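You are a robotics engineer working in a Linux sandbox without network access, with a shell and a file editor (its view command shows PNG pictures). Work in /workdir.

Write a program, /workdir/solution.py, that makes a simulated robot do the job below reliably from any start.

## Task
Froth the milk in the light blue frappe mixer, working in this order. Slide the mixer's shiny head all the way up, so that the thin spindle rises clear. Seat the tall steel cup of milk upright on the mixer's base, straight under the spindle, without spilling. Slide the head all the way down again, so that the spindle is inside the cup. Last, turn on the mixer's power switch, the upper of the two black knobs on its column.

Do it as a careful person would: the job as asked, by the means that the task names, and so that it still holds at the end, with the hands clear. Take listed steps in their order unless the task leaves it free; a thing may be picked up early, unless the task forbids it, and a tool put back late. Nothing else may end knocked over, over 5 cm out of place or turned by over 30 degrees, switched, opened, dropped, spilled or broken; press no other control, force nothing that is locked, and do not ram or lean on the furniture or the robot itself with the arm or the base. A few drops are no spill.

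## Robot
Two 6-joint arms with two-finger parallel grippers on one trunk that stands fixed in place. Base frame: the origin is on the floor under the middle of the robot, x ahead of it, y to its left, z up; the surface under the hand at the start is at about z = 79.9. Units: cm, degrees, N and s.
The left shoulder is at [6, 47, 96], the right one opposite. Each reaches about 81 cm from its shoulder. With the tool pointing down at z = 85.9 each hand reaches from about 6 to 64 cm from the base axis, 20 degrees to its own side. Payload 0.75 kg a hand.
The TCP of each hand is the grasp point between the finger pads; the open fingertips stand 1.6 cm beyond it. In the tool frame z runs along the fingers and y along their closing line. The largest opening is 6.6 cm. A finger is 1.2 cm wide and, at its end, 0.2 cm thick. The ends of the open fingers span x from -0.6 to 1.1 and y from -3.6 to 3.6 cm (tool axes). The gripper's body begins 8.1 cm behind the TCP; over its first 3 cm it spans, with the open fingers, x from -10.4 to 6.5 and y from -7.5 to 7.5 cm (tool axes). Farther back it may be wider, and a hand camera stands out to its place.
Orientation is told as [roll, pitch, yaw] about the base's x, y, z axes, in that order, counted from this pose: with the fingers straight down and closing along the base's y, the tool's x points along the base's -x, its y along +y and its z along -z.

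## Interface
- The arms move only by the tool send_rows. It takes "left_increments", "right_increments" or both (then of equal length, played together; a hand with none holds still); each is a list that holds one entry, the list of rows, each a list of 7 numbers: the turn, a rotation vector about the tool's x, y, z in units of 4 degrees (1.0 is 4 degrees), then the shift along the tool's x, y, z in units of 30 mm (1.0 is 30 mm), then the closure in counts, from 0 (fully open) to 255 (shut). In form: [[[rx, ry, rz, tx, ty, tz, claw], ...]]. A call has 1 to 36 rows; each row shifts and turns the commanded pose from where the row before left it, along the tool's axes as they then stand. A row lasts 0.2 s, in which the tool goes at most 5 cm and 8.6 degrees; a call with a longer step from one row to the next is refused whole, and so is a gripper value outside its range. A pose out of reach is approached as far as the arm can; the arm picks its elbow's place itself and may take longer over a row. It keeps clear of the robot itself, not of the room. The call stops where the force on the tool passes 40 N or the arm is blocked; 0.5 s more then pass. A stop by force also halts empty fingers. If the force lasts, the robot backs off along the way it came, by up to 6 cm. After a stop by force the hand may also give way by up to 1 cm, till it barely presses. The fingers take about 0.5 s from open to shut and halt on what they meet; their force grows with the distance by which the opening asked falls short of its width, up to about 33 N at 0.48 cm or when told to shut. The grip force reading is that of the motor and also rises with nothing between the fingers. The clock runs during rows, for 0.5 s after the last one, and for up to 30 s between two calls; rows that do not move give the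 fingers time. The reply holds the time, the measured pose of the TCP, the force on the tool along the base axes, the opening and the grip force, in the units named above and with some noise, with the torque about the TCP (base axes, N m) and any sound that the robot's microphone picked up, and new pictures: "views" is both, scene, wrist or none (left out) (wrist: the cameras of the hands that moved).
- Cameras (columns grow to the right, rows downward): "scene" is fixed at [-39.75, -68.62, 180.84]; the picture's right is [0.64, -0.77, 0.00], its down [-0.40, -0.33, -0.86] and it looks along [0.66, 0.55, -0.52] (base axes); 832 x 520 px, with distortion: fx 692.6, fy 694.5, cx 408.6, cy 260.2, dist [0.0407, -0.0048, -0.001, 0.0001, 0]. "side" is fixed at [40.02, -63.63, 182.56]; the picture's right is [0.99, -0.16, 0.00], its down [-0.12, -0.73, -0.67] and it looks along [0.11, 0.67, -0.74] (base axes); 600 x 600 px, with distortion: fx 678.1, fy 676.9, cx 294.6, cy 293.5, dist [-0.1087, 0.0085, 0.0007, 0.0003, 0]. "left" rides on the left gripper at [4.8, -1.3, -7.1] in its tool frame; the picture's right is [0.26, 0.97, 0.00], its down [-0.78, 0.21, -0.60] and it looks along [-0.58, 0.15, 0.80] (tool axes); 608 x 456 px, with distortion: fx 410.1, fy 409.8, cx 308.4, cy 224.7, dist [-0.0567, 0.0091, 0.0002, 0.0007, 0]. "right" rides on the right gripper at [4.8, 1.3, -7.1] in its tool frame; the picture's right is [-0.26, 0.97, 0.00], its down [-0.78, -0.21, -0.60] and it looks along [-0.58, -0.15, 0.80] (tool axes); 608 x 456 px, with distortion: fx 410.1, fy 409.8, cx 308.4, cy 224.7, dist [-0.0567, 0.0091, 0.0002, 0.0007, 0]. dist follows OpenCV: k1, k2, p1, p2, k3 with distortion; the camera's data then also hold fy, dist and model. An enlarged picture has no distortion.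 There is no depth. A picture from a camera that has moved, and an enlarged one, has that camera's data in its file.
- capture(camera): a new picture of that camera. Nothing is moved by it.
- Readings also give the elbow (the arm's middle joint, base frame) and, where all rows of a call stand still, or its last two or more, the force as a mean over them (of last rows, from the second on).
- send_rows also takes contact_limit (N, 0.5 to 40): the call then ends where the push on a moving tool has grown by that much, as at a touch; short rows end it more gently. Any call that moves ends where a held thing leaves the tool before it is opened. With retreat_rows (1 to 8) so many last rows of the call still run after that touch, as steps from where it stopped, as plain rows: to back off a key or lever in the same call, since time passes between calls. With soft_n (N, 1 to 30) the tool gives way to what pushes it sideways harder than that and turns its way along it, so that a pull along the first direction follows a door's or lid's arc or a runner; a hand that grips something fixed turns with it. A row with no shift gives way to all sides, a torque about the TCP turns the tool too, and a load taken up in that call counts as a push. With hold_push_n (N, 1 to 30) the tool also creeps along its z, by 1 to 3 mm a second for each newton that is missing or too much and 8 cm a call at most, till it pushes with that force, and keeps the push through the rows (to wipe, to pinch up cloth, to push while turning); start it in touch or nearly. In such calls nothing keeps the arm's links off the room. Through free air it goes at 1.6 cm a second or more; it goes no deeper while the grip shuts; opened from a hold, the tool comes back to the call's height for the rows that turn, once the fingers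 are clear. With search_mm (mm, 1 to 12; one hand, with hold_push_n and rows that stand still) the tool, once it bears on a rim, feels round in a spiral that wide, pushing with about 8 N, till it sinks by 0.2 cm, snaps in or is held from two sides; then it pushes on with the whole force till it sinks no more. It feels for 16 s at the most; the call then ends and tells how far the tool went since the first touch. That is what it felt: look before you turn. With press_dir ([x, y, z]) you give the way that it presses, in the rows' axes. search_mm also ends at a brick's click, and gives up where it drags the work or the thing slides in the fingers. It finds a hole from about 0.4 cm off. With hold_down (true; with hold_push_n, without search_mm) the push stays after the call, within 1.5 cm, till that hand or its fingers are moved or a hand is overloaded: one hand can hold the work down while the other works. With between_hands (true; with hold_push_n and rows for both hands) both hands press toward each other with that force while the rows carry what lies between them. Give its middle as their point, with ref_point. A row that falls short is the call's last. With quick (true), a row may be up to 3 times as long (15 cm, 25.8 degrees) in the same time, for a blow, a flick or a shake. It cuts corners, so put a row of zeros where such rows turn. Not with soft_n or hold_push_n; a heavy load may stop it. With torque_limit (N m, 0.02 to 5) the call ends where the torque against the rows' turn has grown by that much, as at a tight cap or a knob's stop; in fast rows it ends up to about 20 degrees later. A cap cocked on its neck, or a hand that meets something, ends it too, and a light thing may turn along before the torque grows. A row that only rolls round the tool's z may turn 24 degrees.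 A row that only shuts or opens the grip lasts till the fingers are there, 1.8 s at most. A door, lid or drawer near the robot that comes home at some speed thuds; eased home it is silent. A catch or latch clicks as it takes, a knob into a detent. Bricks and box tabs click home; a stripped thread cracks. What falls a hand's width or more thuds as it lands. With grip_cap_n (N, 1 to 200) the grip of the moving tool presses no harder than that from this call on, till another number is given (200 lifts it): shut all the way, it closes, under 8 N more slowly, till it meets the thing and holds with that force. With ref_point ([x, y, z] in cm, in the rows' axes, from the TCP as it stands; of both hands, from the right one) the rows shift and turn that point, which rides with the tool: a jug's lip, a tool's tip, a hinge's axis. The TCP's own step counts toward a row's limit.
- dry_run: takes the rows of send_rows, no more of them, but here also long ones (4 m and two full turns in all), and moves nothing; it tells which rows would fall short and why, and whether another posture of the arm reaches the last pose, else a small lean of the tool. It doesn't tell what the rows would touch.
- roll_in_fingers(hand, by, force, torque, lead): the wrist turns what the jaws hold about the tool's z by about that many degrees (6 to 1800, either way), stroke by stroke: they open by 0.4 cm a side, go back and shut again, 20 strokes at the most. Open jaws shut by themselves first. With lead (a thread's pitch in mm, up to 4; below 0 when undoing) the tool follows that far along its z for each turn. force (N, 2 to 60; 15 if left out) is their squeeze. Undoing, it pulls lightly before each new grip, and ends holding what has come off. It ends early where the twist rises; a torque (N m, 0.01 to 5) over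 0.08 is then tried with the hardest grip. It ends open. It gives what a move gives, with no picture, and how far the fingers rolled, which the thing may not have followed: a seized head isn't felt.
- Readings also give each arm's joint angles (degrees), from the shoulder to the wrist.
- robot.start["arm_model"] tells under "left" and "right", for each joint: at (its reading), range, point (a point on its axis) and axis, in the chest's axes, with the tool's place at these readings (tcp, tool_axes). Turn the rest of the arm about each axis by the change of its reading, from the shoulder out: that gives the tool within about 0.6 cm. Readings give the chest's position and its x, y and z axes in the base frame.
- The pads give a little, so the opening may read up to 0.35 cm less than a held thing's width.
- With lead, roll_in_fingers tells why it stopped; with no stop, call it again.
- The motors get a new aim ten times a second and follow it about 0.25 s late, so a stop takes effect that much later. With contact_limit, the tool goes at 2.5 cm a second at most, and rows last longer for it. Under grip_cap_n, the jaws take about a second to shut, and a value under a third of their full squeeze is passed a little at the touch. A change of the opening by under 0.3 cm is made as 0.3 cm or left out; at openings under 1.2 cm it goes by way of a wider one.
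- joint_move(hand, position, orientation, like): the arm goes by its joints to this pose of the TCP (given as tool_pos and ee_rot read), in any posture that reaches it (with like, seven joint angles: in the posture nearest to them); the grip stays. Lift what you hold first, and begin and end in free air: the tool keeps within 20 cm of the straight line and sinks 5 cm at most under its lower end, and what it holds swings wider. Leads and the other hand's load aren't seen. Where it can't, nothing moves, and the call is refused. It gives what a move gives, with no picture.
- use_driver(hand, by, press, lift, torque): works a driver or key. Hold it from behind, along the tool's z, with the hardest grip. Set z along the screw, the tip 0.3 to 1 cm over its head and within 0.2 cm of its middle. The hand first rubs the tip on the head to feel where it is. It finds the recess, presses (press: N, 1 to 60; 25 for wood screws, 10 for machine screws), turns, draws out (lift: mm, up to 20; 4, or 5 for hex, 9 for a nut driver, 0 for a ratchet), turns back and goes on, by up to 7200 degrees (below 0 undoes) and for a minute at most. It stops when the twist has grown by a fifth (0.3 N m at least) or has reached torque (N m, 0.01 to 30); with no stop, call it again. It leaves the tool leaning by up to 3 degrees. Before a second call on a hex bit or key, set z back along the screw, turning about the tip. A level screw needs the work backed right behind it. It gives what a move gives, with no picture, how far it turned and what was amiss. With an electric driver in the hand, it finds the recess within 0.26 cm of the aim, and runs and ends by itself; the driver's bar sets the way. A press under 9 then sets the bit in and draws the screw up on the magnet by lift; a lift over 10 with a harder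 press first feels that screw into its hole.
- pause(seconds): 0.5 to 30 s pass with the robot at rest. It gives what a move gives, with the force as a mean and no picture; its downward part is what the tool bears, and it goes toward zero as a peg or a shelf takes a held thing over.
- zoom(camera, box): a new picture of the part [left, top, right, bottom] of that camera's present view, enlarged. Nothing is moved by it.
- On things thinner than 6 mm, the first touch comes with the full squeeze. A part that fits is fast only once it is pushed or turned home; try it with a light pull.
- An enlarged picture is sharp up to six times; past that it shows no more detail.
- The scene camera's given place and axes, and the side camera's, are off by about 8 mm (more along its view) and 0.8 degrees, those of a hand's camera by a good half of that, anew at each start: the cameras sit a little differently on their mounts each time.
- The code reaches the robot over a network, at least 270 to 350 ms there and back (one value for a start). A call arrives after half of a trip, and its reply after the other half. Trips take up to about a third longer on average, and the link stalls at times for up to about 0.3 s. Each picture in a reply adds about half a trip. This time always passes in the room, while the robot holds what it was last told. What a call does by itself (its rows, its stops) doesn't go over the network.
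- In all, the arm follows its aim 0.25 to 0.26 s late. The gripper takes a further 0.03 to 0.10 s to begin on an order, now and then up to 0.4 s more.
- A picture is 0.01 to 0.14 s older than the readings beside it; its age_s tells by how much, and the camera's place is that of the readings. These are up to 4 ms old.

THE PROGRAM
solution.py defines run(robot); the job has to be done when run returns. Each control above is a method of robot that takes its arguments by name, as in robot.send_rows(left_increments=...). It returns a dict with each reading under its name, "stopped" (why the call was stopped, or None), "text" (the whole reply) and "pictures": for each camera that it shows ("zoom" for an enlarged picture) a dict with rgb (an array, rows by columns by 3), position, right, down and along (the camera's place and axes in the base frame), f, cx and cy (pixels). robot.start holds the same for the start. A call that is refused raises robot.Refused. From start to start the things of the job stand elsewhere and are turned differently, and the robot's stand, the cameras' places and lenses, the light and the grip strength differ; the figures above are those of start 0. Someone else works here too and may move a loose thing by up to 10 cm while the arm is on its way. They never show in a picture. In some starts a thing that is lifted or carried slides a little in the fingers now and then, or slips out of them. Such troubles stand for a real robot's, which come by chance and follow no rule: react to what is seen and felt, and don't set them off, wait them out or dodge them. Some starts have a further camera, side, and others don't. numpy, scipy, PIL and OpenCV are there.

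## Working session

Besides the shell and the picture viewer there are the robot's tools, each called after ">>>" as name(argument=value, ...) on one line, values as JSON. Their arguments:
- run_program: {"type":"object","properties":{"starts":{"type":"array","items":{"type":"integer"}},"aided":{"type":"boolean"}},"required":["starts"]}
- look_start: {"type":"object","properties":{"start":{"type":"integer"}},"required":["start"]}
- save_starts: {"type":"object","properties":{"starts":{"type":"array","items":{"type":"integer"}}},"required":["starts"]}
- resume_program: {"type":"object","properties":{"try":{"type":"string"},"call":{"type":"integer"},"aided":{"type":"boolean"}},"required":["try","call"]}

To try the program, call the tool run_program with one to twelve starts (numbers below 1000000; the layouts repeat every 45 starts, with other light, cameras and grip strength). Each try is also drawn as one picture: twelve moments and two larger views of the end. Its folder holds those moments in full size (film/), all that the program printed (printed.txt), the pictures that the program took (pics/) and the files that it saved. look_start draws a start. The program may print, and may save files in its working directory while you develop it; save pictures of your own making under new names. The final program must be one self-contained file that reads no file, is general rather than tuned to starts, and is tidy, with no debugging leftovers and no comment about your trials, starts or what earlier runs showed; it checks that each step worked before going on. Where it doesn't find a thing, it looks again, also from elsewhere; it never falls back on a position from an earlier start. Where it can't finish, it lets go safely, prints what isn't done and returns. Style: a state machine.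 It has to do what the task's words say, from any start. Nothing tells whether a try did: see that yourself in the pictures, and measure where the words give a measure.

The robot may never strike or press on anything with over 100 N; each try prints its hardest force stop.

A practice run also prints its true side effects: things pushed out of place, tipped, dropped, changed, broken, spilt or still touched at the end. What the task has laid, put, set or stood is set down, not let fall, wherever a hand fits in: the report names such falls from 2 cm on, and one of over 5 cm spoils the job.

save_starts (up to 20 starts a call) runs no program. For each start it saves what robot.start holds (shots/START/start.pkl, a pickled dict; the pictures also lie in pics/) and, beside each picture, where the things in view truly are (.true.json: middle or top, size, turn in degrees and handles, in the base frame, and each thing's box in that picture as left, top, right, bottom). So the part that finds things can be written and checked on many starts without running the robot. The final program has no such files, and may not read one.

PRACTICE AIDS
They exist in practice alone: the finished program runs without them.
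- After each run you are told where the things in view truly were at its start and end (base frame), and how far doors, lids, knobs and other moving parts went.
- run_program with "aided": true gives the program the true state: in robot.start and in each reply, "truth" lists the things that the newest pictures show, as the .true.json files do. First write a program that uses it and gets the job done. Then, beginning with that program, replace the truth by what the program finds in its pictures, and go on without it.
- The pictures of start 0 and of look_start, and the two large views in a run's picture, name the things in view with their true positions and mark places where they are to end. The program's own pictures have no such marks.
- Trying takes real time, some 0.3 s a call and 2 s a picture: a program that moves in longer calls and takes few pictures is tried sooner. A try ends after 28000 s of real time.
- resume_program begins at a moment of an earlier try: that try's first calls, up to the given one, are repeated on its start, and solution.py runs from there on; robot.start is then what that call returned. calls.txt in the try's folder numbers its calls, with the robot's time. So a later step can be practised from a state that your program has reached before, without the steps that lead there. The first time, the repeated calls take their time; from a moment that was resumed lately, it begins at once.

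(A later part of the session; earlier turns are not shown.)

```bash
cd /workdir && cat src/e_plans.py src/f_job.py
```

```text
# ---------------------------------------------------------------------------- plans

SEAT = np.zeros(3)
GATE = np.array([-14.5, 0.0, COUNTER])
WORKTOP = np.array([[-40.0, -30.0], [22.0, 56.0]])
BAR_OPENING, RIM_OPENING, FIN_OPENING = 4.4, 2.8, 3.0
PINCH_DEPTH, PINCH_AHEAD = 0.4, 0.6


def fixed_obstacles():
    """The counter, the wall, the rows of machines to either side and the mixer's body."""
    return [solid([-38, -300, -80], [30, 300, COUNTER]), solid([24, -300, -80], [99, 300, 99]),
            solid([-14.5, 38, -80], [99, 300, 65]), solid([-13, -300, -80], [99, -26.5, 42]),
            solid(*BASE), solid(*COLUMN), solid(*PANEL),
            solid(*(FIN + SPEED_KNOB)), solid(*(FIN + POWER_KNOB))]


def head_obstacles(lift):
    def round_part(low, high, radius):
        return solid(EZ * (low + lift), EZ * (high + lift), radius)

    return [round_part(19, 27, 5), round_part(27, 30, 4), round_part(1, 19, 0.3),
            solid(*(CARRIAGE + EZ * lift)), solid(*(HANDLE + EZ * lift))]


def cup_obstacle(foot, handle):
    reach = CUP_RADIUS if handle is not None else 7.2
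    parts = [solid(foot, foot + EZ * CUP_HEIGHT, reach)]
    if handle is not None:
        grip = foot + 6 * heading(handle)
        parts.append(solid(grip, grip + EZ * 10.6, 1.2))
    return parts


def viewpoints(arm, target, distance, pitch, swing, roll):
    """Options for the hand's pose that put the target in the middle of its camera's picture."""
    for nearer, steeper, aside in itertools.product((0, -0.15, 0.15, 0.3, -0.4, -0.8), (0, -10, 10, 20, -20),
                                                    (0, -12, 12, -25, 25)):
        axes = aim(arm.facing(target) + swing + aside, pitch - 36 + steeper, roll) @ turn(EY, 36)
        pose = frame(axes, target - axes @ at(arm.mount, EZ * distance * (1 - nearer)))
        yield 4 * abs(nearer) + abs(steeper) / 15 + abs(aside) / 20, [pose]


def bar_grasp(yaw, roll, pitch, lift):
    """The grasp on the head's bar. The hand tips up as it rises, which spares the shoulder."""
    axes = turn(EY, pitch - 2.7 * lift) @ aim(yaw, 0, roll)
    return frame(axes, BAR + EZ * lift - axes @ [0.4, 0, 0.2])


def bar_options(arm):
    for aside, roll, pitch in itertools.product((-30, -22, -15, 15, 22, 30), (-90, 90), (10, 16, 22)):
        yaw = arm.facing(BAR) + aside
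        yield (yaw / 30) ** 2 + abs(pitch - 16) / 20, (yaw, roll, pitch)


def rim_grasp(foot, yaw, pitch, side):
    """The pinch on the cup's rim, on its left (side 1) or right (side -1) as the hand sees it."""
    offset = PINCH_AHEAD * heading(yaw) + side * 3.35 * heading(yaw + 90) + EZ * (CUP_HEIGHT - PINCH_DEPTH)
    return frame(aim(yaw, pitch), foot + offset)


def carry_route(start, end):
    """Places for the cup's foot: low over the counter, round the base, and onto it from the front."""
    low = EZ * 1.3
    if start[2] > COUNTER / 2:
        return [start, start + EZ * 0.6, end + EZ * 0.6, end]
    onto_base = end[2] > COUNTER / 2
    last = GATE + EY * np.clip(start[1], -2, 2) if onto_base else end
    route = [start, start + low]
    if ray_entry(start, last[None], grown(BASE, CUP_RADIUS + 1.5))[0] < 1 and abs(start[1]) > BASE[1, 1]:
        route.append(GATE + low + EY * np.sign(start[1]) * 15)
    if not onto_base:
        return route + [end + low, end]
    over_edge = np.array([last[0], last[1], 1.6])
    return route + [last + low, over_edge, end + [-10, 0, 1.6], end + [-5.5, 0, 0.5], end + EZ * 0.5, end]


def carry_options(arm, start, end, handle):
    """Options for the hand's poses from above the cup to its set-down."""
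    route = carry_route(start, end)
    pitches = (34, 30, 38, 26) if end[2] > COUNTER / 2 else (48, 42, 56, 36, 64, 30)
    for (rank, pitch), side, first, last in itertools.product(
            enumerate(pitches), (-1, 1), (0, -18, 18, -28, 28, -42, 42), (0, -12, 12, -24, 24)):
        if first * last < 0:
            continue
        pinched = arm.facing(start) + first + 90 * side
        crowding = max(0, 1 - abs(wrap(handle - pinched - 15 * side)) / 80)
        left = np.array([norm((foot - end)[:2]) for foot in route])
        asides = last + (first - last) * np.minimum(left / np.clip(left[0], 0.01, 14), 1)
        poses = [rim_grasp(foot, arm.facing(foot) + aside, pitch, side) for foot, aside in zip(route, asides)]
        yield (0.5 * rank + (abs(first) + abs(last) + abs(first - last)) / 80 + 20 * crowding,
               [shifted(poses[0], EZ * 4.5), *poses])


def knob_grasp(yaw, pitch, flip, angle):
    """The grasp on the power knob's fin when that is turned by this angle."""
    along = aim(yaw, pitch)[:, 2]
    closing = flip * unit(np.cross(turn(EX, angle) @ EZ, along))
    axes = np.c_[np.cross(closing, along), closing, along]
    return frame(axes, POWER_KNOB - EX * 1.55 - axes @ [0.4, 0, 0.7])


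# ---------------------------------------------------------------------------- the job

class State(enum.Enum):
    FIND_MIXER = "find the mixer"
    RAISE_HEAD = "raise the head"
    FIND_CUP = "find the cup"
    MOVE_CUP = "seat the cup"
    LOWER_HEAD = "lower the head"
    SWITCH_ON = "turn on the power"
    DONE = "done"


ATTEMPTS = {State.FIND_MIXER: 2, State.RAISE_HEAD: 5, State.FIND_CUP: 12, State.MOVE_CUP: 12,
            State.LOWER_HEAD: 4, State.SWITCH_ON: 5}
SEAT_TOLERANCE, HEAD_TOLERANCE = 0.8, 0.4


class Job:
    """The state machine. Each state's method does its step, checks it and names the next state."""

    def __init__(self, robot):
        self.robot = robot
        self.arms = [Arm(robot, side) for side in SHOULDERS]
        self.cameras = [name for name in ("scene", "side") if name in robot.start["pictures"]]
        self.mixer_in = {}
        self.lift = 0.0
        self.cup = None
        self.votes = np.zeros(len(HANDLE_ANGLES))
        self.visits = dict.fromkeys(State, 0)

    def run(self):
        state = State.FIND_MIXER
        try:
            while state is not State.DONE:
                self.visits[state] += 1
                if self.visits[state] > ATTEMPTS[state]:
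                    raise GiveUp("it kept failing")
                state = getattr(self, state.name.lower())()
            print("Done: the cup is seated, the head is down and the power is on.")
        except (GiveUp, self.robot.Refused) as trouble:
            left = list(State)[list(State).index(state):-1]
            print(f"Could not {state.value}: {trouble}. Not done: {', '.join(s.value for s in left)}.")
        for arm in self.arms:
            self.withdraw(arm)

    # What is where

    @property
    def handle(self):
        return HANDLE_ANGLES[self.votes.argmax()]

    def obstacles(self, cup=True, head=True):
        parts = fixed_obstacles() + (head_obstacles(self.lift) if head else [])
        if cup and self.cup is not None:
            parts += cup_obstacle(self.cup, self.handle if self.votes.max() > 4 else None)
        elif cup:
            parts.append(solid([*WORKTOP[0], COUNTER], [*WORKTOP[1], COUNTER + CUP_HEIGHT]))
        return np.array(parts)

    def screens(self):
        return head_boxes(self.lift) + ([] if self.cup is None else [cup_box(self.cup)])

    def look_at(self, arm, target, distance, pitch, swing=0, roll=0):
        room = 5 if arm.sightings else 10
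        poses = arm.choose(viewpoints(arm, np.array(target), distance, pitch, swing, roll),
                           self.obstacles(), FULL_OPENING, room)
        if poses:
            arm.travel(arm.joints_for(poses[0]), self.obstacles())
        if arm.claw:
            arm.grip(FULL_OPENING)
        return arm.look(self.screens())

    def zoom(self, camera, centre, radius):
        """An enlarged view from a fixed camera, placed in the mixer's frame; None if out of sight."""
        whole = View(self.robot.start["pictures"][camera])
        whole.pose = inv(self.mixer_in[camera]) @ whole.pose
        half = radius * whole.pixels_per_cm(centre)
        box = np.clip(whole.project(centre) + [[-half], [half]], 0, whole.size).astype(int)
        if (box[1] - box[0]).min() < half:
            return None
        view = View(self.robot.zoom(camera=camera, box=box.ravel().tolist())["pictures"]["zoom"])
        view.pose = inv(self.mixer_in[camera]) @ view.pose
        return view

    def use(self, arm):
        """Hand the work to this arm: the other one makes room, and this one gets its bearings."""
        if arm is not self.arm:
            self.withdraw(self.arm)
        self.arm = arm
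        outward = 1 if arm.side == "left" else -1
        for distance, pitch, swing, roll in ((50, 55, 0, 0), (42, 50, 25 * outward, -30 * outward),
                                             (42, 55, -20 * outward, 30 * outward), (34, 45, 0, 0), (56, 62, 0, 0)):
            if len(arm.sightings) < 4:
                self.look_at(arm, (4, -2, 16), distance, pitch, swing, roll)
        return len(arm.sightings) >= 3

    def withdraw(self, arm):
        if arm.mixer is not None and abs(arm.goal - arm.home).max() > 3:
            arm.travel(arm.home, self.obstacles())

    def nearest_arm(self, point):
        return min(self.arms, key=lambda arm: norm(arm.root - point))

    # Finding the mixer

    def find_mixer(self):
        for arm in self.arms:
            arm.find_mount()
        for camera in self.cameras:
            mixer = locate_mixer(View(self.robot.capture(camera=camera)["pictures"][camera]))
            if mixer is not None:
                self.mixer_in[camera] = mixer
        mixer = next(iter(self.mixer_in.values())) if self.mixer_in else self.sweep_for_mixer()
        if mixer is None:
            return State.FIND_MIXER
        for arm in self.arms:
            arm.expect_mixer(upright(mixer, mixer[2, 3]))
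        if not self.use(self.nearest_arm(POWER_KNOB)):
            self.withdraw(self.arm)
            return State.FIND_MIXER
        for arm in self.arms:
            if arm is not self.arm:
                arm.expect_mixer(upright(self.arm.mixer, self.arm.mixer[2, 3]))
        return State.RAISE_HEAD

    def sweep_for_mixer(self):
        """Look round with the hands' cameras, close to the robot."""
        for arm in self.arms:
            mixer = None
            for swing in (35, 10, 60):
                inward = -np.sign(arm.shoulder[1]) * swing
                arm.follow([np.array([inward, -35, 110, 0, 70, 0])], 3)
                view = View(arm.picture())
                view.mask_fingers(arm.finger_mount, arm.opening)
                mixer = locate_mixer(view, tilt=3)
                if mixer is not None:
                    break
            arm.follow([arm.home], 3)
            if mixer is not None:
                return mixer
        return None

    # The head

    def raise_head(self):
        return State.FIND_CUP if self.slide_head(HEAD_TRAVEL) else State.RAISE_HEAD

    def lower_head(self):
        return State.SWITCH_ON if self.slide_head(0.0) else State.LOWER_HEAD

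    def measure_lift(self):
        for distance, swing in ((36, 0), (30, 15), (42, -15)):
            view = self.look_at(self.arm, (0, -2, 20 + self.lift / 2), distance, 46, swing)
            score, lift = head_lift(view)
            if score > 0.3:
                self.lift = float(np.clip(lift, 0, HEAD_TRAVEL))
                return
        raise GiveUp("the head is not to be seen")

    def slide_head(self, end):
        """Take the head by its bar and slide it against its stop; True if it is then seen there."""
        self.use(self.nearest_arm(POWER_KNOB))
        arm = self.arm
        grasp = self.plan_bar_grasp()
        arm.travel(arm.joints_for(backed(grasp(self.lift), 7)), self.obstacles())
        arm.grip(BAR_OPENING)
        arm.line(backed(grasp(self.lift), 3))
        arm.settle(0.4)
        if arm.line(grasp(self.lift), speed=1):
            arm.settle(0.4)
            if 0.6 < arm.grip(0) < 2.6:
                self.pull_bar(grasp, end)
                arm.relax()
        arm.grip(BAR_OPENING)
        arm.line(backed(arm.pose, 8))
        self.measure_lift()
        return abs(self.lift - end) < HEAD_TOLERANCE

    def plan_bar_grasp(self):
        arm, around = self.arm, self.obstacles(head=False)

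        def cost(option):
            poses = [backed(bar_grasp(*option[1], lift), back)
                     for lift, back in ((0, 7), (-2, 0), (5, 0), (11, 0), (17, 0), (12, 8))]
            return option[0] + arm.strain([arm.joints_for(pose) for pose in poses], around, BAR_OPENING, 4)

        best = min(bar_options(arm), key=cost)
        if math.isinf(cost(best)):
            raise GiveUp("the head's bar is out of reach")
        return functools.partial(bar_grasp, *best[1])

    def pull_bar(self, grasp, end):
        """Lead the held bar on in steps till it no longer follows, easing off sideways strain."""
        arm, sense = self.arm, 1 if end > HEAD_TRAVEL / 2 else -1
        zero = arm.pose[2, 3] - self.lift
        ahead, ease = self.lift, (arm.pose - grasp(self.lift))[:3, 3]
        for _ in range(14):
            before = self.lift
            ahead += sense * (3.0 if abs(end - self.lift) > 3 else 1.3)
            moving = arm.line(shifted(grasp(ahead), ease), speed=1)
            self.lift = arm.pose[2, 3] - zero
            stalled = not moving or abs(self.lift - before) < 0.3
            if stalled and (abs(end - self.lift) < 1 or abs(ahead - self.lift) > 9):
                break
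            if not moving:
                ahead = self.lift
            push = arm.read("contact_force") @ arm.mixer[:3, :3] * [1, 1, 0]
            ease += 0.025 * max(norm(push) - 10, 0) * unit(push)

    # The cup

    def find_cup(self):
        """Get a first idea of the cup's place, from the fixed cameras or else from the hands'."""
        last, self.cup = self.cup, None
        for view, area in self.cup_searches(last):
            score, foot = find_cups(view, area)[0]
            if score > 0.58:
                self.cup, self.votes = foot, handle_votes(view, foot)
                return State.MOVE_CUP
        raise GiveUp("the cup is not to be seen")

    def cup_searches(self, last):
        for camera in self.mixer_in:
            view = self.zoom(camera, np.r_[WORKTOP.mean(0), 0], 48)
            for _, foot in find_cups(view, WORKTOP, 3) if view else ():
                close = self.zoom(camera, foot + EZ * 6, 12)
                if close:
                    yield close, grown([foot[:2]] * 2, 3)
        spots = [(-18, 14, 4), (-4, 24, 4), (-24, 36, 4), (-28, 0, 4), (-6, -12, 4)]
        for spot in spots if last is None else [last + EZ * 7, *spots]:
            if self.use(self.nearest_arm(spot)):
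                yield self.look_at(self.arm, spot, 42, 85), np.clip(grown([np.array(spot[:2])] * 2, 28), *WORKTOP)

    def inspect_cup(self):
        """Measure the cup's place from close by; False if it is not there."""
        for distance, pitch, swing in ((24, 72, 0), (32, 80, 15), (24, 72, -15), (24, 72, 0)):
            view = self.look_at(self.arm, self.cup + EZ * 9, distance, pitch, swing)
            score, foot = find_cups(view, grown([self.cup[:2]] * 2, 13))[0]
            if score < 0.6:
                continue
            moved = norm((foot - self.cup)[:2])
            self.votes = self.votes * (0.7 if moved < 2 else 0) + handle_votes(view, foot)
            self.cup = np.r_[foot[:2], support(foot)]
            if moved < 4:
                return True
        return False

    def plan_carry(self):
        """The arm that moves the cup next, where to and how: onto the seat, or else within reach."""
        around = self.obstacles(cup=False, head=False)
        around = np.vstack([around, [part for part in head_obstacles(self.lift) if part[2] > self.lift + 10]])
        seater = self.nearest_arm(POWER_KNOB)
        helper = next(arm for arm in self.arms if arm is not seater)
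        spots = sorted((np.array([x, y, COUNTER]) for x in (-16, -20, -24, -28) for y in range(-10, 16, 4)),
                       key=lambda spot: max(norm(spot - seater.root) + 2, norm(spot - helper.root)))
        for arm, end in [(seater, SEAT)] + [(helper, spot) for spot in spots[:4]]:
            poses = arm.choose(carry_options(arm, self.cup, end, self.handle), around, RIM_OPENING, 2.5)
            if poses:
                return arm, end, poses
        raise GiveUp("the cup is out of reach")

    def move_cup(self):
        seated = norm(self.cup - SEAT) < 2
        if not self.use(self.arm if seated else self.plan_carry()[0]) or not self.inspect_cup():
            return State.FIND_CUP
        if norm(self.cup - SEAT) < SEAT_TOLERANCE:
            return State.LOWER_HEAD
        arm, end, poses = self.plan_carry()
        if arm is self.arm and self.pinch_cup(*poses[:2]):
            self.carry_cup(poses[1:], end)
        return State.MOVE_CUP

    def pinch_cup(self, above, grasp):
        arm = self.arm
        arm.travel(arm.joints_for(backed(above, 5)), self.obstacles())
        arm.grip(RIM_OPENING)
        arm.line(above, shifted(grasp, EZ * 2.8))
        arm.settle()
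        if arm.line(grasp, speed=0.7) and arm.settle() and 0.1 < arm.grip(0) < 1.8:
            return True
        self.release_cup()
        return False

    def carry_cup(self, poses, end):
        arm = self.arm
        held = at(inv(poses[0]), self.cup)
        for pose in poses[1:-1]:
            moving = arm.line(pose, speed=1.2)
            if not moving or arm.opening < 0.1:
                break
            arm.settle(0.3)
        for _ in range(3):
            foot = at(arm.pose, held)
            arm.line(shifted(arm.pose_at(arm.goal), EZ * (support(foot) - foot[2] - 0.3)), speed=0.5)
            if at(arm.pose, held)[2] < support(foot) + 0.1:
                break
        foot = at(arm.pose, held)
        turned = wrap(bearing(arm.pose[:, 2]) - bearing(poses[0][:, 2]))
        self.cup, self.votes = np.r_[foot[:2], support(foot)], np.roll(self.votes, round(turned / 3))
        self.release_cup()

    def release_cup(self):
        arm = self.arm
        arm.grip(2.0)
        pose = arm.pose_at(arm.goal)
        back = -heading(bearing(pose[:, 2]))
        arm.line(shifted(pose, 1.5 * back + 1.5 * EZ), shifted(pose, 3 * back + 3.5 * EZ), speed=0.7)
        arm.line(shifted(pose, 10 * back + 6 * EZ), speed=2)

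    # The power switch

    def measure_knob(self):
        for distance, pitch, swing in ((26, 50, 0), (22, 55, 15), (30, 60, 25)):
            aside = max(18 - self.arm.facing(POWER_KNOB), 0)
            contrast, angle = knob_angle(self.look_at(self.arm, POWER_KNOB - 3 * EZ, distance, pitch, swing + aside))
            if contrast > 60:
                return angle
        raise GiveUp("the power knob is not to be seen")

    def switch_on(self):
        arm = self.arm
        angle = self.measure_knob()
        if angle > 78:
            return State.DONE
        options = []
        for yaw, pitch, flip in itertools.product(range(8, 45, 4), range(-10, 41, 5), (1, -1)):
            poses = [knob_grasp(yaw, pitch, flip, a) for a in np.linspace(angle, 105, 7)]
            options.append(((yaw ** 2 + 0.6 * pitch ** 2) / 400, [backed(poses[0], 6), *poses, backed(poses[-1], 6)]))
        poses = arm.choose(options, self.obstacles(), FIN_OPENING, 1.5, fingertips=False)
        if not poses:
            raise GiveUp("the power knob is out of reach")
        arm.grip(FIN_OPENING)
        arm.travel(arm.joints_for(backed(poses[1], 9)), self.obstacles())
        arm.line(backed(poses[1], 2.5))
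        arm.settle()
        if arm.line(poses[1], speed=0.7):
            arm.settle()
            if 0.4 < arm.grip(0) < 2.4:
                arm.line(*poses[2:-1], speed=2.5)
                arm.relax()
        arm.grip(FIN_OPENING)
        arm.line(backed(arm.pose, 9))
        return State.SWITCH_ON


def run(robot):
    Job(robot).run()
```

```bash
cd /workdir && cat src/a_geometry.py src/b_shapes.py src/c_vision.py
```

```text
"""Froth the milk in the frappe mixer: head up, cup under the spindle, head down, power on.

All places are told in the mixer's frame: the origin lies on its base under the spindle, x points
from the spindle to the column, y to the left and z up. Units are cm, degrees and N.
"""
import enum
import functools
import itertools
import math

import cv2
import numpy as np
from numpy.linalg import inv, norm
from scipy.optimize import least_squares
from scipy.spatial.transform import Rotation

# ---------------------------------------------------------------------------- geometry

EX, EY, EZ = np.eye(3)
TOOL_DOWN = np.diag([-1.0, 1.0, -1.0])


def unit(v):
    return v / np.maximum(norm(v, axis=-1, keepdims=True), 1e-9)


def turn(axis, degrees):
    return Rotation.from_rotvec(np.radians(degrees) * np.asarray(axis, float)).as_matrix()


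def frame(rotation=np.eye(3), position=(0, 0, 0)):
    pose = np.eye(4)
    pose[:3, :3], pose[:3, 3] = rotation, position
    return pose


def at(pose, points):
    return np.asarray(points, float) @ pose[:3, :3].T + pose[:3, 3]


def shifted(pose, by):
    return frame(pose[:3, :3], pose[:3, 3] + by)


def backed(pose, distance):
    """The tool pose drawn back along its fingers."""
    return shifted(pose, -distance * pose[:3, 2])


def twist(x):
    """The pose for a shift and a rotation vector."""
    return frame(turn(x[3:6], 1), x[:3])


def untwist(pose):
    return np.r_[pose[:3, 3], np.degrees(Rotation.from_matrix(pose[:3, :3]).as_rotvec())]


def heading(degrees):
    a = np.radians(degrees)
    return np.stack([np.cos(a), np.sin(a), 0 * a], -1)


def bearing(v):
    return math.degrees(math.atan2(v[1], v[0]))


def wrap(degrees):
    return (degrees + 180) % 360 - 180


def aim(yaw, pitch, roll=0.0):
    """Tool axes for fingers that point along yaw and pitch below the level."""
    return turn(EZ, yaw) @ turn(EY, pitch - 90) @ TOOL_DOWN @ turn(EZ, roll)


def ray_entry(eye, points, box):
    """Where the rays from the eye enter a box: 1 at the points, infinite for a miss."""
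    ray = points - eye
    ray = np.where(abs(ray) < 1e-9, 1e-9, ray)
    a, b = (box[0] - eye) / ray, (box[1] - eye) / ray
    near, far = np.minimum(a, b).max(-1), np.maximum(a, b).min(-1)
    return np.where((near < far) & (far > 0), near, np.inf)


def grown(box, by):
    return np.array([box[0] - by, box[1] + by])


# ---------------------------------------------------------------------------- shapes

BASE = np.array([[-8.1, -8.5, -3.0], [18.0, 8.5, 0.0]])
COLUMN = np.array([[9.0, -4.5, -1.0], [17.0, 4.5, 47.0]])
PANEL = np.array([[10.0, -12.95, 12.0], [16.0, -4.7, 26.0]])
DISPLAY = np.array([[8.9, -3.4, 42.5], [8.9, 3.4, 45.5]])
HEAD = np.array([[-5.0, -5.0, 18.5], [5.0, 5.0, 30.0]])
CARRIAGE = np.array([[0.0, -2.9, 20.0], [9.0, 2.9, 27.0]])
HANDLE = np.array([[-9.5, -4.3, 23.2], [-4.0, 4.3, 24.8]])
SPINDLE = np.array([[-0.6, -0.6, 1.0], [0.6, 0.6, 20.0]])
FIN = np.array([[-2.8, -0.6, -1.8], [-0.3, 0.6, 1.8]])
BAR = np.array([-8.7, 0.0, 24.0])
POWER_KNOB = np.array([9.75, -9.5, 22.5])
SPEED_KNOB = np.array([9.75, -9.0, 15.45])
LAMP = np.array([9.85, -6.5, 22.5])
HEAD_TRAVEL = 12.0
COUNTER = -3.0
COUNTER_ABOVE_FLOOR = 80.0
CUP_HEIGHT, CUP_RADIUS, RIM_RADIUS = 11.5, 4.0, 3.31
FULL_OPENING = 6.6
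FINGER_CORNERS = np.array([[-1.14, 0.24, -1.5], [-0.1, -0.04, 1.52],
                           [0.91, -0.03, 1.52], [1.66, 1.9, -2.5]])
FINGER_HULLS = ([[-0.1, 0, 1.6], [0.9, 0, 1.6], [-2, 0.4, -4], [2.1, 3.1, -5], [-1, 4, -4], [-2, 0, -5]],
                [[-2.2, 0.5, -3.6], [-2.6, 8, -3.6], [2.1, 8, -4], [2.1, 3.1, -5], [-2, 0, -5]])


def both_fingers(points, opening):
    one = np.asarray(points, float) + EY * opening / 2
    return one * [1, -1, 1], one


def finger_outline(eye):
    """Points on the open fingers' outline and their outward normals, in the tool's frame."""
    points, normals = [], []
    for sign, corners in zip((-1, 1), both_fingers(FINGER_CORNERS, FULL_OPENING)):
        for a, b, count in zip(corners, corners[1:], (12, 6, 12)):
            points.append(a + np.linspace(0.12, 0.88, count)[:, None] * (b - a))
            normals.append(sign * unit(np.cross(b - a, points[-1] - eye)))
    return np.vstack(points), np.vstack(normals)


def box_outline(eye, box, radius):
    """The silhouette of a box with rounded edges."""
    core = grown(box, -radius)
    points, normals = [np.zeros((0, 3))], [np.zeros((0, 3))]
    for k, a, b in itertools.product(range(3), (0, 1), (0, 1)):
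        i, j = (k + 1) % 3, (k + 2) % 3
        edge = np.zeros((int(core[1, k] - core[0, k]) + 1, 3))
        edge[:, i], edge[:, j], edge[:, k] = core[a, i], core[b, j], np.linspace(*core[:, k], len(edge))
        normal = unit(np.cross(np.eye(3)[k], edge[0] - eye))
        outward = normal[[i, j]] * [2 * a - 1, 2 * b - 1]
        if outward.prod() > 0:
            normal *= np.sign(outward[0])
            points.append(edge + radius * normal)
            normals.append(np.tile(normal, (len(edge), 1)))
    return np.vstack(points), np.vstack(normals)


def mark_outline(eye):
    """The edges of the dark knobs, lamp and display, with normals that point into them."""
    points, inward = [], []
    for centre, radius, count in ((POWER_KNOB, 1.7, 16), (SPEED_KNOB, 1.7, 16), (LAMP, 0.48, 6)):
        ring = np.roll(heading(np.arange(count) * 360 / count), 1, -1)
        points.append(centre + radius * ring)
        inward.append(-ring)
    for k, a in itertools.product((1, 2), (0, 1)):
        points.append(np.linspace(*DISPLAY, 6)[1:-1])
        points[-1][:, k] = DISPLAY[a, k]
        inward.append(np.tile((1 - 2 * a) * np.eye(3)[k], (4, 1)))
    points, inward = np.vstack(points), np.vstack(inward)
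    normals = unit(np.cross(np.cross(EX, inward), points - eye))
    return points, normals * np.sign((normals * inward).sum(-1, keepdims=True))


def head_boxes(lift):
    return [box + EZ * lift for box in (HEAD, CARRIAGE, HANDLE, SPINDLE)]


def cup_box(foot):
    return foot + np.array([[-CUP_RADIUS, -CUP_RADIUS, 0], [CUP_RADIUS, CUP_RADIUS, CUP_HEIGHT]])


def mixer_outline(eye, screens):
    """Where the eye sees the light blue paint end, leaving out what the screens (boxes) hide."""
    bodies = (BASE, COLUMN, PANEL)
    screens = [*screens, FIN + POWER_KNOB, FIN + SPEED_KNOB]
    parts = [box_outline(eye, box, radius) for box, radius in zip(bodies, (1.5, 1.5, 0.6))]
    kept = []
    for own, (points, normals) in zip((*bodies, None), (*parts, mark_outline(eye))):
        seen = np.all([ray_entry(eye, points, box) > 1 for box in screens], axis=0)
        for box in bodies:
            if box is not own:
                entry = ray_entry(eye, points + 0.3 * normals, grown(box, -0.15))
                seen &= entry > 0.98 if own is None else np.isinf(entry)
        kept.append(np.c_[points, normals][seen])
    return np.hsplit(np.vstack(kept), 2)


# ---------------------------------------------------------------------------- seeing

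def blur(image, sigma):
    return cv2.GaussianBlur(image, (0, 0), sigma)


def sample(image, pixels):
    grid = pixels.reshape(-1, pixels.shape[-2], 2).astype(np.float32)
    values = cv2.remap(image, np.clip(grid, -9, 9999), None, cv2.INTER_LINEAR)
    return values.reshape(pixels.shape[:-1] + image.shape[2:])


class View:
    """An undistorted picture. Its pose is the camera's place, at first in the robot's base frame."""

    def __init__(self, picture):
        self.focal = np.array([picture["f"], picture.get("fy", picture["f"])], float)
        self.centre = np.array([picture["cx"], picture["cy"]], float)
        rgb = np.asarray(picture["rgb"], np.float32)
        self.size = rgb.shape[1::-1]
        if picture.get("dist") is not None:
            lens = np.vstack([np.c_[np.diag(self.focal), self.centre], EZ])
            maps = cv2.initUndistortRectifyMap(lens, np.array(picture["dist"], float), None, lens,
                                               self.size, cv2.CV_32FC1)
            rgb = cv2.remap(rgb, *maps, cv2.INTER_LINEAR, borderMode=cv2.BORDER_REPLICATE)
        self.rgb = blur(rgb, 0.7)
        axes = np.c_[picture["right"], picture["down"], picture["along"]]
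        self.pose = frame(Rotation.from_matrix(axes).as_matrix(), picture["position"])
        self.free = np.ones(rgb.shape[:2], np.float32)

    @property
    def eye(self):
        return self.pose[:3, 3]

    def project(self, points, pose=None):
        pose = self.pose if pose is None else pose
        local = (points - pose[:3, 3]) @ pose[:3, :3]
        return local[..., :2] / np.maximum(local[..., 2:], 0.3) * self.focal + self.centre

    def across(self, normals):
        """The normals in the picture of planes through the eye."""
        return unit((normals @ self.pose[:3, :3])[..., :2])

    def pixels_per_cm(self, point):
        return self.focal[0] / norm(point - self.eye)

    def on_level(self, pixel, height):
        ray = self.pose[:3, :3] @ np.r_[(pixel - self.centre) / self.focal, 1]
        return self.eye + ray * (height - self.eye[2]) / min(ray[2], -0.05)

    def mask_fingers(self, mount, opening):
        mask = np.zeros(self.free.shape, np.uint8)
        for hull in FINGER_HULLS:
            for corners in both_fingers(hull, opening):
                cv2.fillConvexPoly(mask, cv2.convexHull(self.project(corners, mount).astype(np.int32)), 1)
        self.free = 1 - cv2.dilate(mask, np.ones((7, 7), np.uint8)).astype(np.float32)

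    def paint(self):
        """How surely each pixel is light blue, and a linear shade that places its edges."""
        red, green, blue = cv2.split(self.rgb)
        cyan = (green + blue) / 2
        hue = np.log((cyan + 20) / (red + 20))
        level = np.clip(0.5 + hue / 0.24, 0, 1) * np.clip((blue - 25) / 40, 0, 1)
        return level * np.clip((blue / (green + 1) - 0.7) / 0.12, 0, 1), 1.1 * cyan - red

    def darkness(self):
        return np.clip((130 - self.rgb.max(-1)) / 70, 0, 1), -self.rgb.mean(-1)

    def grain(self, sigma):
        """The edges' direction as a vector of twice their angle, and their energy."""
        shade = np.log(self.rgb + 30)
        gy, gx = np.gradient(shade, axis=(0, 1))
        xx, yy, xy = (blur(g.mean(-1), sigma) for g in (gx * gx, gy * gy, gx * gy))
        return np.dstack([xx - yy, 2 * xy]), xx + yy


def doubled(normals):
    x, y = normals[..., 0], normals[..., 1]
    return np.stack([x * x - y * y, 2 * x * y], -1)


def softened(residuals, scale):
    """Residuals in which outliers count for little."""
    return np.sign(residuals) * scale * np.sqrt(np.log1p((residuals / scale) ** 2))


def slide_outline(view, level, points, normals, reach):
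    """The pixels of the outline once it is shifted, rolled and scaled onto the level's edges."""
    slope = np.dstack(np.gradient(blur(level, 4))[::-1]) * view.free[..., None]
    steps = np.arange(-reach, reach + 1, 4)
    shifts = np.stack(np.meshgrid(steps, steps), -1).reshape(-1, 1, 2)
    pixels, across = view.project(points), view.across(normals)
    middle = np.clip(pixels, 0, view.size).mean(0)
    best, best_score = pixels, -np.inf
    for roll, scale in itertools.product((-6, -3, 0, 3, 6), (0.9, 0.95, 1, 1.05, 1.1)):
        tries = scale * (pixels - middle) @ turn(EZ, roll)[:2, :2] + middle + shifts
        scores = -np.einsum("ijk,jk->i", sample(slope, tries), across)
        if scores.max() > best_score:
            best, best_score = tries[scores.argmax()], scores.max()
    return best


def peaks(offsets, strength):
    """The index and the interpolated offset of each row's maximum."""
    index = np.clip(strength.argmax(1), 1, len(offsets) - 2)
    a, b, c = (strength[np.arange(len(index)), index + k] for k in (-1, 0, 1))
    part = np.clip((c - a) / np.maximum(2 * b - a - c, 1e-9), -1, 1) / 2
    return index, offsets[index] + part * (offsets[1] - offsets[0])


def fit_outline(view, layers, outline, spread, reach):
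    """Correct the view's pose till the outline lies on the edges of the layers.

    The columns of spread are the pose's likely errors, as twists in the outline's frame. Gives the
    number and share of the points that match, and the weights (information) of the fitted twist.
    """
    level, shade = layers
    start, x = view.pose, np.zeros(spread.shape[1] + 1)

    def pose(x):
        return twist(spread @ x[:-1]) @ start

    points, normals = outline(view.eye)
    near = sample(view.free, view.project(points)) > 0 if len(points) else np.zeros(0, bool)
    if near.sum() < 15:
        return 0, 0.0, None
    if reach:
        slid = slide_outline(view, level, points, normals, reach)[near]
        x = least_squares(lambda x: np.r_[(view.project(points[near], pose(x)) - slid).ravel() / 20, x], x).x
        view.pose = pose(x)
    for width in (10, 6, 3):
        points, normals = outline(view.eye)
        offsets = np.arange(-width - 2, width + 2.1, 0.5)
        pixels, across = view.project(points), view.across(normals)
        lines = pixels[:, None] + offsets[:, None] * across[:, None]
        levels, shades = sample(level, lines), sample(shade, lines)
        drop = levels[:, :-8] - levels[:, 8:]
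        steep = np.maximum(shades[:, 3:-5] - shades[:, 5:-3], 0)
        index, offset = peaks(offsets[4:-4], steep * np.clip(drop, 0, 0.6))
        visible = sample(view.free, lines).min(1) > 0.99
        found = visible & (drop[np.arange(len(index)), index] > 0.25)
        edges, points, across = (pixels + offset[:, None] * across)[found], points[found], across[found]

        def misses(camera):
            return ((view.project(points, camera) - edges) * across).sum(1)

        x = least_squares(lambda x: np.r_[softened(misses(pose(x)) + x[-1] / 2, width / 4), x], x).x
        view.pose = pose(x)
    rest = misses(view.pose)
    good = abs(rest + x[-1] / 2) < 1.3
    slopes = np.array([(misses(twist(step) @ view.pose) - rest)[good] for step in np.eye(6) / 100]) * 100
    return good.sum(), good.sum() / max(visible.sum(), 1), slopes @ slopes.T / 6


def fit_mount(picture, side):
    """The hand camera's true pose in the tool's frame, from where it sees the open fingers."""
    sign = 1 if side == "right" else -1
    view = View(picture)
    view.pose = frame(turn(EZ, 90 + sign * 14.85) @ turn(EX, -36.65), (4.8, sign * 1.3, -7.1))
    spread = np.kron(np.eye(2), view.pose[:3, :3]) * [0.3, 0.3, 0.5, 0.2, 0.2, 0.2]
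    _, share, _ = fit_outline(view, view.darkness(), finger_outline, spread, 48)
    return view.pose, share


def fit_mixer(view, mixer, reach, tilt):
    """Improve a guess of the mixer's pose in the base frame; gives the points that match, and it."""
    camera, view.pose = view.pose, inv(mixer) @ view.pose
    count, share, _ = fit_outline(view, view.paint(), lambda eye: mixer_outline(eye, head_boxes(0)),
                                  np.diag([12, 12, 0.4 + tilt, tilt, tilt, 8]), reach)
    mixer, view.pose = camera @ inv(view.pose), camera
    return count if share > 0.4 else 0, mixer


def locate_mixer(view, tilt=0.3):
    """The mixer's pose in the base frame, tried at each large light blue patch, or None."""
    mask = (blur(view.paint()[0], 2) > 0.6).astype(np.uint8)
    _, _, stats, centres = cv2.connectedComponentsWithStats(cv2.dilate(mask, np.ones((7, 7), np.uint8)))
    height = COUNTER_ABOVE_FLOOR - COUNTER
    places = [view.on_level(centres[k], height + 17) - [9, 0, 17]
              for k in 1 + np.argsort(-stats[1:, cv2.CC_STAT_AREA])[:8]]
    best, most = None, 60
    for place in [p for p in places if 20 < p[0] < 120 and abs(p[1]) < 110][:3]:
        for yaw in (0, -20, 20):
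            _, mixer = fit_mixer(view, frame(turn(EZ, yaw), place), 80, tilt)
            count, mixer = fit_mixer(view, mixer, 12, tilt)
            if count > most:
                best, most = mixer, count
            if most > 130:
                return best
    return best


def upright(pose, height):
    return frame(turn(EZ, bearing(pose[:, 0])), (*pose[:2, 3], height))


def cup_outline(eye, feet):
    """Points and tangents for cups that stand at these feet: the rim (32), foot and sides."""
    facing = np.degrees(np.arctan2(eye[1] - feet[:, 1], eye[0] - feet[:, 0]))[:, None]
    angle = facing + np.r_[np.arange(32) * 11.25, np.linspace(-70, 70, 9), [-85] * 4, [85] * 4]
    radius = np.r_[[RIM_RADIUS] * 32, [CUP_RADIUS] * 9, [4, 4, 3.8, 3.6] * 2]
    height = np.r_[[CUP_HEIGHT] * 32, [0.1] * 9, [1, 2.5, 8.5, 10] * 2]
    points = feet[:, None] + radius[:, None] * heading(angle) + height[:, None] * EZ
    tangents = heading(angle + 90)
    tangents[:, 41:] = EZ
    return points, tangents


def support(places):
    """The height of what a cup would stand on at these places."""
    places = np.asarray(places)[..., :2]
    return np.where(((places > BASE[0, :2]) & (places < BASE[1, :2])).all(-1), 0.0, COUNTER)


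def line_scores(view, field, points, tangents):
    """How well the edges in the picture run along these tangents, from -1 to 1, and which are seen."""
    pixels = view.project(points)
    across = view.across(np.cross(tangents, points - view.eye))
    return (sample(field, pixels) * doubled(across)).sum(-1), sample(view.free, pixels)


def edge_field(view, sigma, contrast):
    direction, energy = view.grain(sigma)
    return direction / (energy + contrast ** 2 / sigma)[..., None]


def cup_scores(view, field, feet):
    scores, seen = line_scores(view, field, *cup_outline(view.eye, feet))
    ends = np.r_[6:11, 22:27]
    rim = (scores * seen)[:, :32].sum(1) / np.maximum(seen[:, :32].sum(1), 26)
    rim_ends = (scores * seen)[:, ends].sum(1) / np.maximum(seen[:, ends].sum(1), 7)
    body = ((scores * seen)[:, 32:].sum(1) + 0.5) / (seen[:, 32:].sum(1) + 2)
    return 0.5 * rim + 0.25 * rim_ends + 0.25 * body


def fit_rim(view, foot, slack):
    """The foot of an upright cup, moved within the slack (per axis) till its rim fits the picture."""
    scale = view.pixels_per_cm(foot + EZ * CUP_HEIGHT)
    direction, _ = view.grain(np.clip(0.08 * scale, 0.8, 3))
    x = np.zeros(3)
    for width in np.maximum(np.array([0.5, 0.3, 0.2]) * scale, 2):
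        points, tangents = (a[0, :32] for a in cup_outline(view.eye, foot[None]))
        pixels = view.project(points + x * slack)
        across = view.across(np.cross(tangents, points - view.eye))
        offsets = np.linspace(-width, width, 21)
        lines = pixels[:, None] + offsets[:, None] * across[:, None]
        _, offset = peaks(offsets, (sample(direction, lines) * doubled(across)[:, None]).sum(-1))
        edges = pixels + offset[:, None] * across
        across = across * (sample(view.free, lines).min(1, keepdims=True) > 0.99)
        x = least_squares(lambda x: np.r_[softened(
            ((view.project(points + x * slack) - edges) * across).sum(1), width / 3) / 2, x], x).x
    return foot + x * slack


def find_cups(view, area, count=1):
    """The likeliest feet of the cup within an area (two corners), each with a score up to 1."""
    scale = view.pixels_per_cm(np.r_[np.mean(area, 0), CUP_HEIGHT + COUNTER])
    grid = np.stack(np.meshgrid(*(np.arange(a, b, 0.4) for a, b in zip(*area))), -1).reshape(-1, 2)
    feet = np.c_[grid, support(grid)]
    field = edge_field(view, np.clip(0.2 * scale, 1, 4), 0.03)
    scores = np.concatenate([cup_scores(view, field, part) for part in np.array_split(feet, 1 + len(feet) // 4000)])
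    field = edge_field(view, np.clip(0.1 * scale, 0.8, 2.5), 0.03)
    found = []
    for _ in range(count + 2):
        foot = feet[scores.argmax()]
        scores[norm(feet - foot, axis=1) < 2.5] = -1
        foot = fit_rim(view, foot, np.array([1, 1, 0.3]))
        found.append((cup_scores(view, field, foot[None])[0], foot))
    return sorted(found, key=lambda cup: -cup[0])[:count]


HANDLE_ANGLES = np.arange(0, 360, 3)


def handle_votes(view, foot):
    """For each of HANDLE_ANGLES, how much the picture speaks for the cup's handle pointing there."""
    radius = np.r_[np.linspace(4.0, 6.2, 8), [6.8] * 8]
    height = np.r_[[10.2] * 8, np.linspace(3.2, 9.0, 8)]
    outward = heading(HANDLE_ANGLES)[:, None]
    points = foot + radius[:, None] * outward + height[:, None] * EZ
    tangents = np.where((radius < 6.5)[:, None], outward, EZ)
    field = edge_field(view, np.clip(0.25 * view.pixels_per_cm(foot + 9 * EZ), 1, 6), 0.06)
    scores, seen = line_scores(view, field, points, tangents)
    towards_eye = points[..., None, :] + np.arange(1, 16)[:, None] * unit(view.eye - points)[..., None, :] - foot
    hidden = ((norm(towards_eye[..., :2], axis=-1) < CUP_RADIUS) & (towards_eye[..., 2] < CUP_HEIGHT)).any(-1)
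    return ((scores - 0.25) * seen * ~hidden).sum(1)


def head_lift(view):
    """How far the head stands above its lowest place, with a score up to 1."""
    corners = BAR + np.array([[4.5, -3.5, 0], [0, -3.5, 0], [0, 3.5, 0], [4.5, 3.5, 0]])
    core = np.vstack([np.linspace(a, b, n + 2)[1:-1] for a, b, n in zip(corners, corners[1:], (4, 8, 4))])
    along = np.repeat([EX, EY, EX], (4, 8, 4), 0)
    ring = bearing(view.eye) + np.linspace(-70, 70, 12)
    field = edge_field(view, 1.2, 0.04)
    dark = np.clip((150 - view.rgb.max(-1)) / 60, 0, 1)
    best = (0.0, 0.0)
    for lift in np.arange(-1, HEAD_TRAVEL + 1, 0.05):
        centre = core + EZ * lift
        side = 0.7 * unit(np.cross(along, centre - view.eye))
        scores, seen = line_scores(view, field, np.vstack([centre + side, centre - side, 5 * heading(ring) + EZ * (20 + lift)]),
                                   np.vstack([along, along, heading(ring + 90)]))
        score = (scores * seen).sum() / max(seen.sum(), 30) * sample(dark, view.project(centre)).mean()
        best = max(best, (score, lift))
    return best


def knob_angle(view):
    """How far the power knob's white stripe is turned clockwise from upright, with its contrast."""
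    angles = np.arange(-40, 131, 2)
    stripe = np.roll(heading(angles + 90), 1, -1)[:, None] * np.linspace(0.5, 1.3, 6)[:, None]
    shade = view.rgb.min(-1) * view.free
    best = (0.0, 0.0)
    for shift in itertools.product([-2.25], *[np.linspace(-0.2, 0.2, 5)] * 2):
        on, left, right = (sample(shade, view.project(POWER_KNOB + shift + stripe + k * unit(np.cross(EX, stripe))))
                           for k in (0, -0.3, 0.3))
        contrast = np.median(on - np.maximum(left, right), axis=1)
        best = max(best, (contrast.max(), angles[contrast.argmax()]))
    return best
```

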